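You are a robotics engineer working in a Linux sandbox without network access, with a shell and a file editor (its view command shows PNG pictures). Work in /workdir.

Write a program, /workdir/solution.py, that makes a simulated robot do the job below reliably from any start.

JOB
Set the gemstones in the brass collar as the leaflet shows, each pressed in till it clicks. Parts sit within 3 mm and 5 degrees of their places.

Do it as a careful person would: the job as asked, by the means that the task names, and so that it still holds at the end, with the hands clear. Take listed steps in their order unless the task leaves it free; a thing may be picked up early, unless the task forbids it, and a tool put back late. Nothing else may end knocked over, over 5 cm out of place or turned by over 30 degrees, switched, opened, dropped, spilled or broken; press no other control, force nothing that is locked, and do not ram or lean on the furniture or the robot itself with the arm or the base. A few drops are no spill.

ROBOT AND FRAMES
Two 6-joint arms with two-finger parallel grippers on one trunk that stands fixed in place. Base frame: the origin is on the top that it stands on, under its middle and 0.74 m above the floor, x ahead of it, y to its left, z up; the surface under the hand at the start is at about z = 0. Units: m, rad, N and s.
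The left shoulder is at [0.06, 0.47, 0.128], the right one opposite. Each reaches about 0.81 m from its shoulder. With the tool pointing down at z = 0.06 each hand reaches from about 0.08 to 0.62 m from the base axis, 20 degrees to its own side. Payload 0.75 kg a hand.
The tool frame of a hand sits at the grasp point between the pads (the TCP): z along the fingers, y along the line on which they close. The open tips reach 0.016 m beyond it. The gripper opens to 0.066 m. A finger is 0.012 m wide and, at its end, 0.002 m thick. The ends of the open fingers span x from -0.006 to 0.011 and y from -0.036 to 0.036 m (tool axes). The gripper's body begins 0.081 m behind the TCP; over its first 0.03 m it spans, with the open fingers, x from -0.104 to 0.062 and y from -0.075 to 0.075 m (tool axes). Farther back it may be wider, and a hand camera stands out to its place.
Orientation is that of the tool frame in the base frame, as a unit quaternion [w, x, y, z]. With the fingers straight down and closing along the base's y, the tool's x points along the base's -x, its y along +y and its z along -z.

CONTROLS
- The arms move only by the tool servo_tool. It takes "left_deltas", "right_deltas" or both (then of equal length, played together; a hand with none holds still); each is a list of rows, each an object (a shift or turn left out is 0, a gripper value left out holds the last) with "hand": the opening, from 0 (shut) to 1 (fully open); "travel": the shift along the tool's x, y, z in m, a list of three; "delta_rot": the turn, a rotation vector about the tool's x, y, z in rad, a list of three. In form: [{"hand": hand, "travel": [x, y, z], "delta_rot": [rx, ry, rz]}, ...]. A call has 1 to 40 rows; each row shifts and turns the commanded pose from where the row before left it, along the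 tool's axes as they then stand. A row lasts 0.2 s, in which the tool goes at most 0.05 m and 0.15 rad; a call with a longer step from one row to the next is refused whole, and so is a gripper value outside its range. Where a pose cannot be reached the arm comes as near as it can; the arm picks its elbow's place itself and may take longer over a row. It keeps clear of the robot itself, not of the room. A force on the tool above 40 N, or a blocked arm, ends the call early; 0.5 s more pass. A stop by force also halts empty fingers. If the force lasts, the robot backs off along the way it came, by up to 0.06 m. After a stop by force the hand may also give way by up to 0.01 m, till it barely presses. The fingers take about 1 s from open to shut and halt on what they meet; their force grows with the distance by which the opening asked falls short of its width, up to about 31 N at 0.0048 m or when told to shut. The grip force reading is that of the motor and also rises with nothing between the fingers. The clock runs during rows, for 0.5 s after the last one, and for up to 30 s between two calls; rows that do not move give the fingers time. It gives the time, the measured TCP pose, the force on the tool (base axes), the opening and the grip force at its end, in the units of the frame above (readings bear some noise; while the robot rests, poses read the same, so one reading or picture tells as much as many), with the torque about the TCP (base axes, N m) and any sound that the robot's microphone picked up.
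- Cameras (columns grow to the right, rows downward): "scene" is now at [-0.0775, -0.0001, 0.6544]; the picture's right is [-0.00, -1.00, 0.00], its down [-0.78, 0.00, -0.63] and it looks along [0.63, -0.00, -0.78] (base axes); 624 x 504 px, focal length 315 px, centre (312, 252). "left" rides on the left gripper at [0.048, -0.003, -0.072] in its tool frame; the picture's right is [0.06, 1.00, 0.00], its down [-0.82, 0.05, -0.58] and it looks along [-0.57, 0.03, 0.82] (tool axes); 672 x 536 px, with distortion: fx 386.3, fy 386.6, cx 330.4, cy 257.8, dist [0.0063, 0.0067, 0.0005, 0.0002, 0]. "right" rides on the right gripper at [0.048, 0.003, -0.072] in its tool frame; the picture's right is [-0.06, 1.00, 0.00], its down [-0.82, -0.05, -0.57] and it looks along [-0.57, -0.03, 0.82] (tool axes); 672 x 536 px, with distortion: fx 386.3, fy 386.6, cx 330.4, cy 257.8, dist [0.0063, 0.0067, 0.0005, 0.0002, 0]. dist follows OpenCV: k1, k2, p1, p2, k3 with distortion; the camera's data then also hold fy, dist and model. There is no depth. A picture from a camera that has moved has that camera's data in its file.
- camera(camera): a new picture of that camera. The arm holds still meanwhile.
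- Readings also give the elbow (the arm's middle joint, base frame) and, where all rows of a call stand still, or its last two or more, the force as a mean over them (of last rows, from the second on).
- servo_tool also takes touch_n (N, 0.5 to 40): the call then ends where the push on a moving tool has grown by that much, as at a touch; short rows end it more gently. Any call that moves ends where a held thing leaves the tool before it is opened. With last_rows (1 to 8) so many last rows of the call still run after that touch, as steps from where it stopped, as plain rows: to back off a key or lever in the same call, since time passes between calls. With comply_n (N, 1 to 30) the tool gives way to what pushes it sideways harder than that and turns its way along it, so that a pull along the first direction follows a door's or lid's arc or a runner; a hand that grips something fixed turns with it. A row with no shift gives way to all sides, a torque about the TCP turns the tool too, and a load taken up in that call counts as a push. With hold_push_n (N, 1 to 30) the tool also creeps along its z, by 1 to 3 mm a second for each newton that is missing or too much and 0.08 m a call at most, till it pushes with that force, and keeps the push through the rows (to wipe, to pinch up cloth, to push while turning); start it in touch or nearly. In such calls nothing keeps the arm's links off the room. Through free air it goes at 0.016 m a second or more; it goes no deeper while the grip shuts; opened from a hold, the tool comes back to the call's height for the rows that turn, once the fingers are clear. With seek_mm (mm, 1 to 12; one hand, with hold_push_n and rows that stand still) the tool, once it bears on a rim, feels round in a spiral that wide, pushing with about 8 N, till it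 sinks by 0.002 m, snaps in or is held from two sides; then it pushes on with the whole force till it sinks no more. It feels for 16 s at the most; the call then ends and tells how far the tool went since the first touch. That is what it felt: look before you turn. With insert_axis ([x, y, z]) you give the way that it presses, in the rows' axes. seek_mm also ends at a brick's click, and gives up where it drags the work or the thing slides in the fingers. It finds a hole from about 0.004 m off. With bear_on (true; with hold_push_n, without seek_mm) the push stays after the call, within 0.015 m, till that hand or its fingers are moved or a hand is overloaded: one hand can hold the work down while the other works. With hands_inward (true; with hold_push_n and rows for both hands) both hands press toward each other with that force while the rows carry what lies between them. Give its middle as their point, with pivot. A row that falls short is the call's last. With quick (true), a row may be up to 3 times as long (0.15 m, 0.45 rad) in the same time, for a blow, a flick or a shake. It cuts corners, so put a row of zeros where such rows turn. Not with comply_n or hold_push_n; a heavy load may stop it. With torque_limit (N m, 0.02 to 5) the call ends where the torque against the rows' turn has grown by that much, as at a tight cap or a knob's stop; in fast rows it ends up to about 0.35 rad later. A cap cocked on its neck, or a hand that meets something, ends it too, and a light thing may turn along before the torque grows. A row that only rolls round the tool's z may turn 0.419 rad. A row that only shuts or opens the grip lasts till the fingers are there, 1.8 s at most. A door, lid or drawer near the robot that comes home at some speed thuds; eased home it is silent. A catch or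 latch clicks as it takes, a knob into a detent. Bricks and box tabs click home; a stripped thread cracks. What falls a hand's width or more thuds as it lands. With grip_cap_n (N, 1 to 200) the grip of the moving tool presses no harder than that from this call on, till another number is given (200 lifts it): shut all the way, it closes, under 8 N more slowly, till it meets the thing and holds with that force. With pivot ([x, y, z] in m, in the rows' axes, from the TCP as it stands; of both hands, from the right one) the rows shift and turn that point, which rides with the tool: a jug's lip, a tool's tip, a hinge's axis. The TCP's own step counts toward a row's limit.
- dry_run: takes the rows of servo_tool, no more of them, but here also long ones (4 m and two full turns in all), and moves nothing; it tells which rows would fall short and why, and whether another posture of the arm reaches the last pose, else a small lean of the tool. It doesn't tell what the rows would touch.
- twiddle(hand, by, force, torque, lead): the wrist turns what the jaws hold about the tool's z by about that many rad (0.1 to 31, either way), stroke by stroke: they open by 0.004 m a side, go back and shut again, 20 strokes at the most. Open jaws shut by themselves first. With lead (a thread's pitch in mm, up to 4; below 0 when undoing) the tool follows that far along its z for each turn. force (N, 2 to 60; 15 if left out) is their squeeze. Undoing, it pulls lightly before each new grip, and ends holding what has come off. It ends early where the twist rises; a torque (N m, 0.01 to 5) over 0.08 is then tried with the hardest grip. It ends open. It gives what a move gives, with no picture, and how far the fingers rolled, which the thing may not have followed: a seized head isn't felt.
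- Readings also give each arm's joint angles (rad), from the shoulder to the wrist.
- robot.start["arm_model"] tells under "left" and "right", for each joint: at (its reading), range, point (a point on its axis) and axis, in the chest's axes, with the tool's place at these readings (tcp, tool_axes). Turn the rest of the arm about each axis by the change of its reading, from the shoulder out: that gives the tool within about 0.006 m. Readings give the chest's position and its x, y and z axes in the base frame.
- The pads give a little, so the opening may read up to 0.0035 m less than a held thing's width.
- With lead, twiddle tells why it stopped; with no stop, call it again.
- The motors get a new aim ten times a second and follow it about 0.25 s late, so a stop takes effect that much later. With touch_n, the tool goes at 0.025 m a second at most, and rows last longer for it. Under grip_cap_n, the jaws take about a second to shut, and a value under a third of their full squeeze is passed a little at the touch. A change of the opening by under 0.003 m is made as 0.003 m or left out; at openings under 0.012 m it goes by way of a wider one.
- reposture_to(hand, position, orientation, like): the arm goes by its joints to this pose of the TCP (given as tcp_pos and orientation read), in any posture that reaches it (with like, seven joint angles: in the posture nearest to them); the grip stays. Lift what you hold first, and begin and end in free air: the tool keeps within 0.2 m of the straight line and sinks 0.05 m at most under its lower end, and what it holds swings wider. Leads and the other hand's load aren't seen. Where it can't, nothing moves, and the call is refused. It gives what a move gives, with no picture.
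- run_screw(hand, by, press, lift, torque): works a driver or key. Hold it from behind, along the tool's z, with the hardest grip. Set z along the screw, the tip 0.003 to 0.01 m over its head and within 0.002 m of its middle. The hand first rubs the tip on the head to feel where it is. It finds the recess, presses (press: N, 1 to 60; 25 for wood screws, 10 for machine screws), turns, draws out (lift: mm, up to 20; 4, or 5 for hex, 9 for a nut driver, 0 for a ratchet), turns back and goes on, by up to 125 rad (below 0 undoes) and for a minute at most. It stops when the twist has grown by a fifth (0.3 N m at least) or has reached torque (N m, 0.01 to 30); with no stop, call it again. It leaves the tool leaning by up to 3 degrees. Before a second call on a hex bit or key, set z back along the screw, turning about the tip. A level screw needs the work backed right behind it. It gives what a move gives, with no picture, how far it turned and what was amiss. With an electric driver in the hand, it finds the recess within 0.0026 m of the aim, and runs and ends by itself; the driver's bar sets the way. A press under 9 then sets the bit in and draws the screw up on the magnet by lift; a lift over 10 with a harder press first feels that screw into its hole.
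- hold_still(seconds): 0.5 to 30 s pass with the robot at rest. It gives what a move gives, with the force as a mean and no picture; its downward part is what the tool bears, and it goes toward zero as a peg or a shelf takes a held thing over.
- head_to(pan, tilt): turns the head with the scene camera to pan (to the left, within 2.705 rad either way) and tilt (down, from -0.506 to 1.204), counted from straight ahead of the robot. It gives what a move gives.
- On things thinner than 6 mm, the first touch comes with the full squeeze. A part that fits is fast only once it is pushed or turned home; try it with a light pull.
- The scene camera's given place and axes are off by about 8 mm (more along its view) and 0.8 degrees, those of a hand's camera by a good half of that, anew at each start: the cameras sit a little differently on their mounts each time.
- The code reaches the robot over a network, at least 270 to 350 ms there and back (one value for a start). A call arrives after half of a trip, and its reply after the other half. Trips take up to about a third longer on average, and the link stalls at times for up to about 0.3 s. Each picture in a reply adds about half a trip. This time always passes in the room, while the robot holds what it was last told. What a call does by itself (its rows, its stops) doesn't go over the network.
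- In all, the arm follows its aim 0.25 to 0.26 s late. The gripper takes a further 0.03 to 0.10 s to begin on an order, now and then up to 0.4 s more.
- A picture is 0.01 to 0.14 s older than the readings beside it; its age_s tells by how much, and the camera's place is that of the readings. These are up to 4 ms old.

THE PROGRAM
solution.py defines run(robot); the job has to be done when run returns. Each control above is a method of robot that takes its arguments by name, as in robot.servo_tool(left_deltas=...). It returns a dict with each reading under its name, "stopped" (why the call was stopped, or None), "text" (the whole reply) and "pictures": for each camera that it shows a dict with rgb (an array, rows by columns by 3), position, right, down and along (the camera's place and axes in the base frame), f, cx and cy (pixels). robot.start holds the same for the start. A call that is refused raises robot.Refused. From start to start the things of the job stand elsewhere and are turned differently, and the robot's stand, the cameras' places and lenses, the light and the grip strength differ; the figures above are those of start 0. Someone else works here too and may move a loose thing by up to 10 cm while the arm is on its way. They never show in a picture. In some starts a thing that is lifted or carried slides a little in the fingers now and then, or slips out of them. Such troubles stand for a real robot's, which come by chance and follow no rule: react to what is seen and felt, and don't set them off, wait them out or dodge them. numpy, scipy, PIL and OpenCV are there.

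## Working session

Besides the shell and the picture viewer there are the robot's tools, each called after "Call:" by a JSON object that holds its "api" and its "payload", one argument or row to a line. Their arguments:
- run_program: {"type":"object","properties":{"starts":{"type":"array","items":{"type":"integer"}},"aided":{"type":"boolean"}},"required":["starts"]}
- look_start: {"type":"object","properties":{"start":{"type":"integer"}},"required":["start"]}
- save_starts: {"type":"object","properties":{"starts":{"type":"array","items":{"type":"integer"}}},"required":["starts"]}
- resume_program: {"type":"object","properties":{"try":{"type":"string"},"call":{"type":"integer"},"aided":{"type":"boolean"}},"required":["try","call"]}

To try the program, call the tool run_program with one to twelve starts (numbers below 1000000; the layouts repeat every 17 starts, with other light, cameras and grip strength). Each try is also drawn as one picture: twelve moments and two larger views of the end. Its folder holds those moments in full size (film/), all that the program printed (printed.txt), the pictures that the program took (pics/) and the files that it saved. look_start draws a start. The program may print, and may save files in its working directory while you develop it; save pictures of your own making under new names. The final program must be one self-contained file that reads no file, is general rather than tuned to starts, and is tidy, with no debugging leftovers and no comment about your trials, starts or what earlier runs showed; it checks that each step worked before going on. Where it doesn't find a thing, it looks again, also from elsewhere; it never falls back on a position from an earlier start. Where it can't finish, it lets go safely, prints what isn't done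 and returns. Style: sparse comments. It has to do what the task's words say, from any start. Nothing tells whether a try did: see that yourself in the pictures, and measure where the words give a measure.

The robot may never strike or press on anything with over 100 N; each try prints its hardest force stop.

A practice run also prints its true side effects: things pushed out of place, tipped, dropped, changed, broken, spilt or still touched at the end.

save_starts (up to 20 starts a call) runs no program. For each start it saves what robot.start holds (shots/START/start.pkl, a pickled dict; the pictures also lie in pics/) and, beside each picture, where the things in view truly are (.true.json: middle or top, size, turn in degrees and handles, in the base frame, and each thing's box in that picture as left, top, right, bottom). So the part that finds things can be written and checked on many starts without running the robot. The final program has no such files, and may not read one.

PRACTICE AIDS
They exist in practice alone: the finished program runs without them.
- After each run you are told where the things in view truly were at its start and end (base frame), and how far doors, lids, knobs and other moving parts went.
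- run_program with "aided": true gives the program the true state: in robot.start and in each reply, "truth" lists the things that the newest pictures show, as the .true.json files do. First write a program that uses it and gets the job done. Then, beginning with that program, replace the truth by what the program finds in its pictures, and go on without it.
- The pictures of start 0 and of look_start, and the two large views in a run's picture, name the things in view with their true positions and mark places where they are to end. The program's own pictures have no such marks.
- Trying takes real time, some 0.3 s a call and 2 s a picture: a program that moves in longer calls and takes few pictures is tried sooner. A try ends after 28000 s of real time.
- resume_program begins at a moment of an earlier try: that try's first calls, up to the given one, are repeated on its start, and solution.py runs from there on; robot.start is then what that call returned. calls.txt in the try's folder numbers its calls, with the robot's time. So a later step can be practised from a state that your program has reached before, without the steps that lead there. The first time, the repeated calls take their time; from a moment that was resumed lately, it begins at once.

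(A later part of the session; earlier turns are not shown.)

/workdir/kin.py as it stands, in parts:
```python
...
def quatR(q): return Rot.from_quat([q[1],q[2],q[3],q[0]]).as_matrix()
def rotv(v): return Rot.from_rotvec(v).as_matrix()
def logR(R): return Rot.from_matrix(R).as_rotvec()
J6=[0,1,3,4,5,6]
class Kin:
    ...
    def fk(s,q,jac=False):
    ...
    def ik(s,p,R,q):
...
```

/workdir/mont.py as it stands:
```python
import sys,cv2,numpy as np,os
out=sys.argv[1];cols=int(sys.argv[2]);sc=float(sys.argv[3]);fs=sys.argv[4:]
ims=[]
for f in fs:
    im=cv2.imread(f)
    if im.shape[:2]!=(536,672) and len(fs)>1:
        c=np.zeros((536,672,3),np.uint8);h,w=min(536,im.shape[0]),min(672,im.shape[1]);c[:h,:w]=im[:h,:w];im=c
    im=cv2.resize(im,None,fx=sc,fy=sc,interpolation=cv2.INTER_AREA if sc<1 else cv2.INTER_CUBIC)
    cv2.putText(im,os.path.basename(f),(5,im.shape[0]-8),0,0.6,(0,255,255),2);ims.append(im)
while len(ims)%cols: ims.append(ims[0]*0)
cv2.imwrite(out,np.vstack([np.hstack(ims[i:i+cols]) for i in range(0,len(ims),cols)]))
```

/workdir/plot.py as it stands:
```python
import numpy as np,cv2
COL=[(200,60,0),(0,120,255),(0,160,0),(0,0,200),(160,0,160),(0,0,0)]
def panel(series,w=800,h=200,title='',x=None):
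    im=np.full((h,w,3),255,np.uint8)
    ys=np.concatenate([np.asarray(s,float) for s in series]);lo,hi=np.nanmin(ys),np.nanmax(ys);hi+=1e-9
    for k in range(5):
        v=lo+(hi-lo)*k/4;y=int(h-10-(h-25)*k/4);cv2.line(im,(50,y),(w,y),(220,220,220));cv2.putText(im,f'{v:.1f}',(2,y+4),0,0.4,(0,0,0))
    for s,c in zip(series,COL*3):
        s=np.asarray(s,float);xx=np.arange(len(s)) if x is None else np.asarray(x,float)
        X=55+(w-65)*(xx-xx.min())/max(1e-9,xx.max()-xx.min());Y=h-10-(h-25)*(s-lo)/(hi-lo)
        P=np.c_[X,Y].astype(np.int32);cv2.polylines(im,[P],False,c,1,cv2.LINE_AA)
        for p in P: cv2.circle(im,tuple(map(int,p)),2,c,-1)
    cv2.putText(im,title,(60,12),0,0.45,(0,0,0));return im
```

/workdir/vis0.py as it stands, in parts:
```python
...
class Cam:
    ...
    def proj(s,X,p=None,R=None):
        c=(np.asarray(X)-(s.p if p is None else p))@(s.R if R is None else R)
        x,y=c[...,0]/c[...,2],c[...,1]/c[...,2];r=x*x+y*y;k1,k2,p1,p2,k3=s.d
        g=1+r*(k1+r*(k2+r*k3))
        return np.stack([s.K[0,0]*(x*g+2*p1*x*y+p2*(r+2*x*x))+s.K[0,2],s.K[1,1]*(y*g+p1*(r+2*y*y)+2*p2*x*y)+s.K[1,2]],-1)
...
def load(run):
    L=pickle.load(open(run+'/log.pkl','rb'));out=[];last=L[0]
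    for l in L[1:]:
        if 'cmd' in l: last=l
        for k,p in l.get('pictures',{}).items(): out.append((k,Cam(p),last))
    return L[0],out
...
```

Call:
{"api": "run_program", "payload": {
  "starts": [2],
  "aided": true
}}

```text
start 2: the program ran to its end; ended at 184 s after 133 calls; force stops 0; side effects: none; picture: runs/005_start2/film.png
truly, at the start (base frame, m): red gemstone middle [0.234, 0.284, 0.014], turned -57.0 degrees; white gemstone middle [0.214, -0.217, 0.012], turned -79.0 degrees; white gemstone middle [0.229, -0.291, 0.012], turned -79.0 degrees; blue gemstone middle [0.312, 0.27, 0.013], turned -57.0 degrees; blue gemstone middle [0.157, 0.295, 0.013], turned -57.0 degrees; white gemstone middle [0.27, -0.217, 0.012], turned -79.0 degrees; white gemstone middle [0.285, -0.291, 0.012], turned -79.0 degrees; green gemstone middle [0.254, 0.359, 0.012], turned -57.0 degrees; green gemstone middle [0.215, 0.206, 0.012], turned -57.0 degrees; white gemstone middle [0.326, -0.217, 0.012], turned -79.0 degrees; white gemstone middle [0.341, -0.291, 0.012], turned -79.0 degrees; green gemstone middle [0.264, 0.237, 0.012], turned -57.0 degrees; green gemstone middle [0.204, 0.33, 0.012], turned -57.0 degrees; brass collar middle [0.313, 0.01, 0.024], turned -90.0 degrees; large stone tray middle [0.234, 0.284, 0.006], turned -57.0 degrees; small stone tray middle [0.279, -0.261, 0.006], turned -79.0 degrees
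truly, at the end (base frame, m): red gemstone middle [0.234, 0.284, 0.014], turned -57.0 degrees; white gemstone middle [0.214, -0.217, 0.012], turned -79.0 degrees; white gemstone middle [0.229, -0.291, 0.012], turned -79.0 degrees; blue gemstone middle [0.281, 0.316, 0.013], turned -54.0 degrees; blue gemstone middle [0.157, 0.295, 0.013], turned -57.0 degrees; white gemstone middle [0.27, -0.217, 0.012], turned -79.0 degrees; white gemstone middle [0.285, -0.291, 0.012], turned -79.0 degrees; green gemstone middle [0.254, 0.359, 0.012], turned -57.0 degrees; green gemstone middle [0.215, 0.206, 0.012], turned -57.0 degrees; white gemstone middle [0.326, -0.217, 0.012], turned -79.0 degrees; green gemstone middle [0.264, 0.237, 0.012], turned -57.0 degrees; green gemstone middle [0.204, 0.33, 0.012], turned -57.0 degrees; large stone tray middle [0.234, 0.284, 0.006], turned -57.0 degrees; small stone tray middle [0.279, -0.261, 0.006], turned -79.0 degrees; leaflet middle [0.599, 0.301, 0.133], turned -105.0 degrees; brass collar middle [0.313, 0.01, 0.024], turned -90.0 degrees
[[1.6, 0.4, -0.2], [0.0, 0.6, -1.1], [0.0, -1.2, -3.5], [-1.0, 1.2, 1.0]] [0.0, 0.3, -0.1]
[[1.0, -0.6, 1.4], [-1.0, -0.9, -6.7], [0.5, -0.9, -4.7], [-0.6, -0.8, -3.8]] [-0.1, 0.1, 0.1]
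[[1.1, -2.4, -8.9], [-0.2, 0.0, -4.2], [0.2, -0.6, -4.1], [0.5, 0.0, -0.3]] [0.0, -0.1, 0.1]
[[-0.3, 0.0, 0.0], [-0.9, -0.8, -6.0], [0.2, -1.0, -4.5], [-0.1, -0.6, -4.0]] [-0.3, 0.3, -0.2]
[[0.9, -0.7, -0.3], [-0.8, -0.1, -0.3], [0.2, -1.3, -8.1], [-1.6, -1.3, -9.5]] [-0.9, 0.7, 0.1]
[[2.5, -1.1, -0.1], [-0.0, 0.6, 0.1], [0.4, -0.2, -0.3], [-0.3, 1.0, -0.4]] [0.3, 0.0, 0.2]
[[0.5, -2.7, -8.6], [-0.3, -1.1, -7.1], [-1.3, -0.6, -1.5], [-0.2, -1.2, -1.8]] [-0.2, -0.1, 0.2]
[[-1.3, -2.5, -5.6], [-0.3, -2.8, -4.5], [0.5, 0.9, 0.2], [-0.1, 1.0, -6.7]] [-0.3, 0.5, 0.0]
[[1.2, 1.0, -4.8], [0.4, 2.3, -7.8], [-1.3, 0.5, -1.9], [1.3, 1.0, -0.0]] [0.0, 0.1, 0.2]
[[1.2, -0.3, 0.5], [-0.3, 0.1, -0.8], [0.7, 0.5, -0.6], [-0.8, -0.7, 0.7]] [-0.3, 0.2, 0.3]
[[-0.7, 3.1, -8.9], [-1.5, 2.5, -7.9], [0.5, 0.7, -2.2], [-0.1, -0.5, 1.5]] [-0.3, 0.0, 0.0]
[[2.1, 0.9, -5.5], [-0.9, -0.5, -5.0], [0.0, 1.6, -4.3], [1.6, -1.1, 2.1]] [-0.5, -0.5, 0.1]
[[-2.7, 2.4, -8.8], [-1.3, 2.8, -8.5], [0.2, -0.4, -0.8], [0.2, -0.0, 0.4]] [0.0, -0.5, -0.1]
[[-3.2, 2.9, -7.8], [0.1, 0.1, -3.0], [-1.2, 1.6, -4.9], [-0.2, 0.0, -0.3]] [-0.2, -0.2, 0.2]
[[-1.3, 1.6, -4.0], [-1.0, 1.3, -2.1], [0.4, -0.6, 0.6], [-1.1, 0.4, -4.3]] [0.3, 0.5, 0.1]
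[[-1.8, 6.4, -9.1], [-1.1, 1.1, -2.3], [0.1, 0.2, -0.9], [0.0, -0.2, -3.2]] [0.3, 0.2, 0.0]
```

```bash
cd /workdir; head -c 1500 runs/005_start2/out.txt; cat > an4.py <<'EOF'
import pickle,sys
from kin import *
from plot import *
np.set_printoptions(suppress=True,linewidth=200)
L=pickle.load(open('runs/005_start2/log.pkl','rb'))
cols=[]
for c,side in enumerate(('left','right')):
    K=Kin(L[0],side);Q=[];C=[];G=[];T=[]
    for l in L:
        if 'goal' in l and l['cmd'][0]==side:
            q=np.array(l[side+'_joint angles'])[J6]
            q=K.ik(np.array(l[side+'_tcp_pos']),quatR(l[side+'_orientation']),q)
            p,R,J=K.fk(q,True);F=np.array(l[side+'_force'])
            Q.append(q);C.append(K.ik(l['cmd'][1],l['cmd'][2],q));G.append(K.ik(*l['goal'],q))
    Q,C,G=map(np.array,(Q,C,G));m=G.mean(0)
    cols.append(np.vstack([panel([(Q-m)[:,j]*1000,(C-m)[:,j]*1000,(G-m)[:,j]*1000],h=190,title=f'{side} {j}') for j in range(5)]))
cv2.imwrite('tmp/a.png',np.hstack(cols))
EOF
python3 an4.py
```

```text
every row is in reach
right cmd [ 200. -200.  200.] err [ 2.1  2.2 -1.1] [-0.34 -0.11 -0.11] [5.7, 9.0, 5.1] 0.0661 2.4 
t: 3.5
left_tcp_pos: [0.317, 0.274, 0.287]
left_orientation: [-0.003, 0.001, 1.0, 0.003]
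left_force: [-4.4, 2.9, -5.2]
left_moment: [-0.13, -0.25, -0.01]
left_grip_width: 0.0661
left_grasp_force: 0.0
left_joint angles: [0.653, -0.098, 0.0, 1.487, 0.0, 1.761, 0.649]
left_elbow: [0.0837, 0.452, 0.432]
right_tcp_pos: [0.2, -0.2001, 0.189]
right_orientation: [-0.001, 0.001, 1.0, -0.003]
right_force: [1.5, 3.8, 5.4]
right_moment: [-0.32, 0.1, -0.03]
right_grip_width: 0.0661
right_grasp_force: 0.0
right_joint angles: [1.093, -0.168, 0.0, 1.888, 0.0, 1.428, 1.094]
right_elbow: [0.064, -0.462, 0.4338]
chest position: [0.0001, -0.0002, 0.1279]
chest axes: [[1.0, 0.0, 0.0], [0.0, 1.0, 0.0], [0.0, 0.0, 1.0]]
head pan, tilt: [0.031, 0.862]
right cmd [  80. -160.   60.] err [ 1.8 -0.9  0.7] [-0.11 -0.11 -0.11] [0.6, 2.8, 5.2] 0.0661 5.7 
right cmd [  80. -160.   60.] err [ 1.2 -0.8 -0.3] [-0.11 -0.11 -0.11] [1.6, 1.5, 5.2] 0.0661 7.5 
right cmd [  80. -160.   60.] err [ 0.9 -1.1 -1.3] [-0.34 -0.11  0.  ] [0.6, -3.0, 1.6] 0.0461 10.0 
right cmd [  80. -160.   60.] err [ 0.8 -1.2 -1.7] [-0.23 -0.11  0.  ] [0.7, 2.9, 4.0] 0.0281 12.6 
right cmd [  80. -160.   60.] err [ 0.7 -2.  -1.8] [-0.34 -0.11  0.  ] [1.9, 1.8, 2.0] 0.0149 15.5 
right cmd [  80. -160.   60.] err [ 0.6 -2.2 -2.1] [-0.46 -0.11  0.  ] [-0.2, -2.1, 3.2] 0.0 17.9 
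right cmd [  80. -160.   60.] err [ 0.6 -2.
```

View /workdir/tmp/a.png

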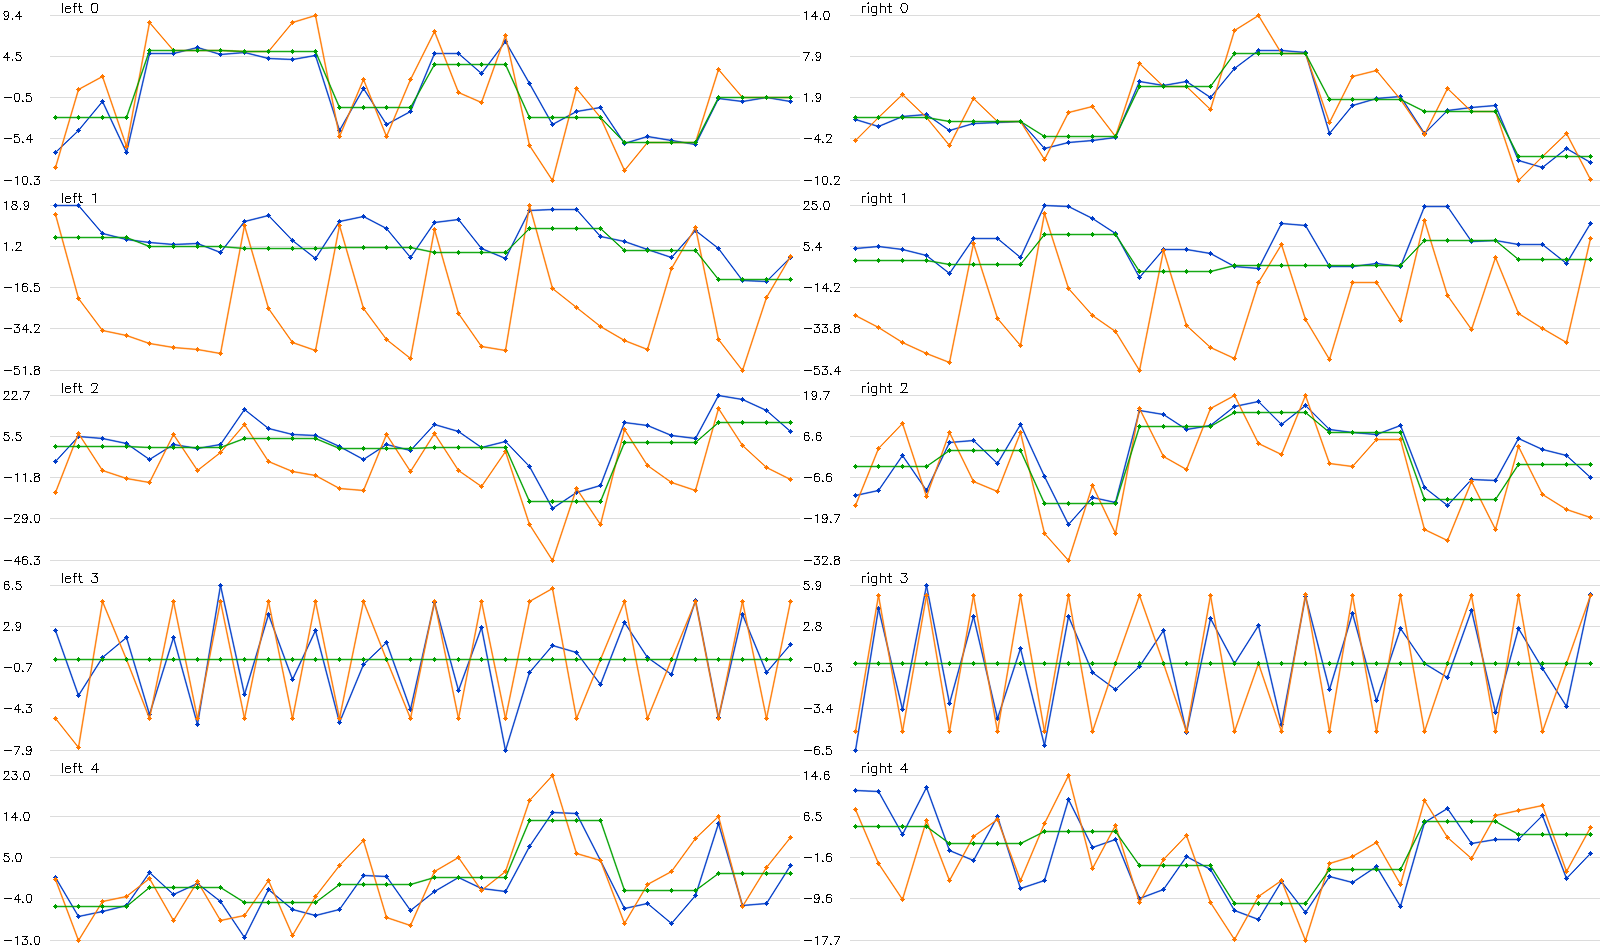

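```bash
cd /workdir/runs/005_start2/pics;  python3 ../../../mont.py /workdir/tmp/a.png 4 0.7 $(ls *_right.png | sed -n '2,5p;7,10p') $(ls *_left.png | sed -n '7,10p;15,18p')
```

```text
(no output)
```

View /workdir/tmp/a.png

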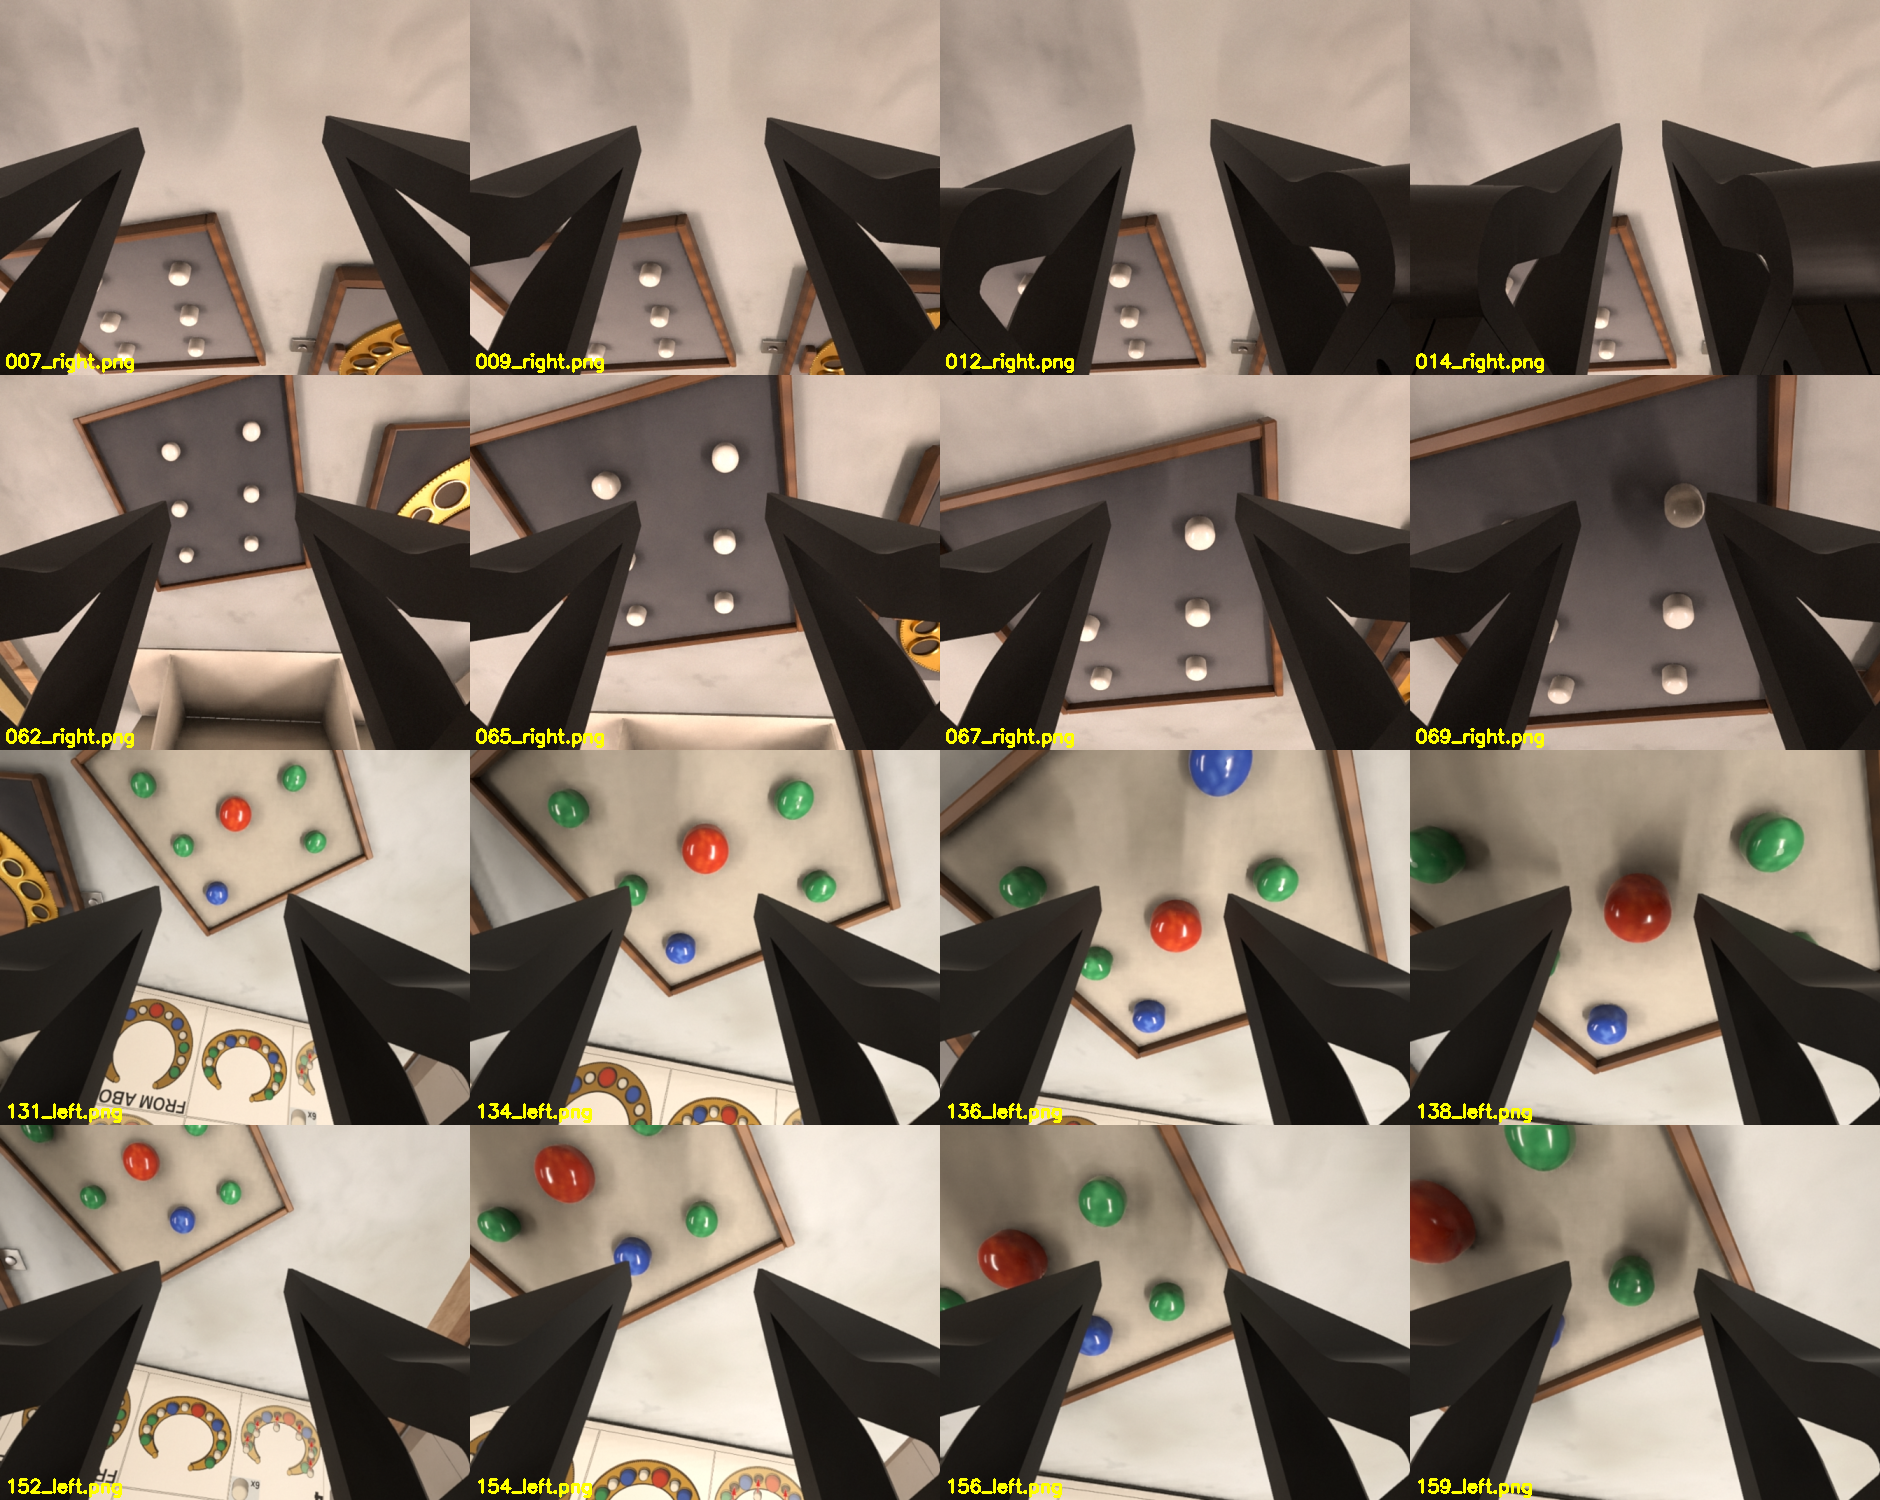

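```bash
cd /workdir; cat > fing.py <<'EOF'
from vis0 import *
from scipy.optimize import least_squares
from scipy.ndimage import map_coordinates
np.set_printoptions(suppress=True,linewidth=200)
st,V=load('runs/005_start2')
V=[v for v in V if v[2][v[0]+'_tcp_pos'][0]<0.09 and v[2][v[0]+'_grip_width']>0.005]
NOM={}
for side in ('left','right'):
    M=[]
    for s,c,l in V:
        if s==side:
            R=quatR(l[s+'_orientation']);M.append(np.r_[R.T@(c.p-l[s+'_tcp_pos']),logR(R.T@c.R)])
    M=np.array(M).mean(0);NOM[side]=M[:3],rotv(M[3:]);print(side,M.round(4).tolist())
def segs(g,w,sg):
    hw,t,xa,ya,xd,yd=g/1000
    P=np.array([[xa,ya,-0.004],[hw,t,0.016],[hw,0,0.016],[-hw,0,0.016],[xd,yd,-0.014]])
    P[:,1]=sg*(P[:,1]+w/2)
    lerp=lambda a,b,u:a+(b-a)*u[:,None]
    parts=[(0,1,np.linspace(0.05,0.9,14)),(2,3,np.linspace(0.2,0.8,7)),(3,4,np.linspace(0.08,0.9,14)),(1,2,np.array([0.5]))]
    X=np.vstack([lerp(P[a],P[b],u) for a,b,u in parts]);D=np.vstack([np.tile(P[b]-P[a],(len(u),1)) for a,b,u in parts])
    return X,D
def pj(c,side,x,X): return c.proj(X,NOM[side][0]+x[:3]/1000,rotv(x[3:]/100)@NOM[side][1])
def meas(c,side,x,g,w,sg,reach):
    X,D=segs(g,w,sg);a=pj(c,side,x,X);d=pj(c,side,x,X+D*0.01)-a;n=np.c_[d[:,1],-d[:,0]]*-sg;n/=np.linalg.norm(n,axis=1)[:,None]
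    im=cv2.GaussianBlur(c.rgb.astype(np.float32).mean(2),(0,0),0.7)
    u=np.arange(-reach-1,reach+1.01,0.25);q=a[:,None]+n[:,None]*u[None,:,None]
    pr=map_coordinates(im,[q[...,1],q[...,0]],order=3,mode='nearest');gr=pr[:,4:]-pr[:,:-4];i=gr.argmax(1);j=np.arange(len(i))
    return gr[j,i]>12,a+n*u[i+2][:,None],n
g=np.array([4.8,1.5,9,8,-9,0.]);x={'left':np.zeros(6),'right':np.zeros(6)}
for reach in (20,12,6,3,2):
    M=[(s,c,l[s+'_grip_width'],sg,meas(c,s,x[s],g,l[s+'_grip_width'],sg,reach)) for s,c,l in V for sg in (-1,1)]
    def res(v):
        g=v[:6];x={'left':v[6:12],'right':v[12:]}
        return np.concatenate([((pj(c,s,x[s],segs(g,w,sg)[0])-q)*n).sum(1)[ok] for s,c,w,sg,(ok,q,n) in M]+[v[6:]*np.tile([.05,.05,.05,2,2,2],2),[(v[5])*3]])
    sol=least_squares(res,np.r_[g,x['left'],x['right']],loss='soft_l1',f_scale=0.3);g=sol.x[:6];x={'left':sol.x[6:12],'right':sol.x[12:]}
    print(reach,sol.x.round(2),np.median(np.abs(sol.fun)).round(3),len(sol.fun))
ims=[]
for s,c,l in V:
    im=cv2.resize(c.rgb[150:330,120:560],None,fx=2,fy=2,interpolation=cv2.INTER_CUBIC)
    for sg in (-1,1):
        for p in pj(c,s,x[s],segs(g,l[s+'_grip_width'],sg)[0]): cv2.circle(im,tuple(np.round((p-[120,150]+.5)*2-.5).astype(int)),1,(255,0,0),-1)
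    ims.append(im)
cv2.imwrite('tmp/a.png',np.hstack([np.vstack([ims[0],ims[2]]),np.vstack([ims[4],ims[7]])])[:,:,::-1])
EOF
python3 fing.py
```

```text
left [0.0482, -0.0027, -0.0702, -0.4917, -0.4625, 1.4595]
right [0.0475, 0.0027, -0.0704, -0.4699, -0.499, 1.5747]
20 [  4.66   2.94  10.23   8.86 -14.83   2.73   0.86   1.57  -0.97  -1.     0.02  -0.2   -4.29  -0.42  -1.33  -0.15   0.03  -0.05] 0.334 463
12 [  4.99   1.66   9.29  10.38 -15.24   2.92   0.6    2.1   -0.91  -0.35  -0.12  -0.31  -4.68  -0.12  -3.63  -0.06   0.1    0.24] 0.142 585
6 [  5.04   1.53   9.23  10.45 -15.24   2.91   0.59   2.1   -0.86  -0.35  -0.15  -0.32  -4.73  -0.09  -3.68  -0.02   0.14   0.27] 0.197 587
3 [  5.03   1.56   9.23  10.47 -15.24   2.91   0.58   2.12  -0.87  -0.35  -0.13  -0.3   -4.72  -0.09  -3.67  -0.02   0.12   0.26] 0.23 588
2 [  5.03   1.57   9.23  10.45 -15.22   2.9    0.58   2.11  -0.88  -0.35  -0.12  -0.3   -4.71  -0.1   -3.67  -0.03   0.11   0.26] 0.239 588
```

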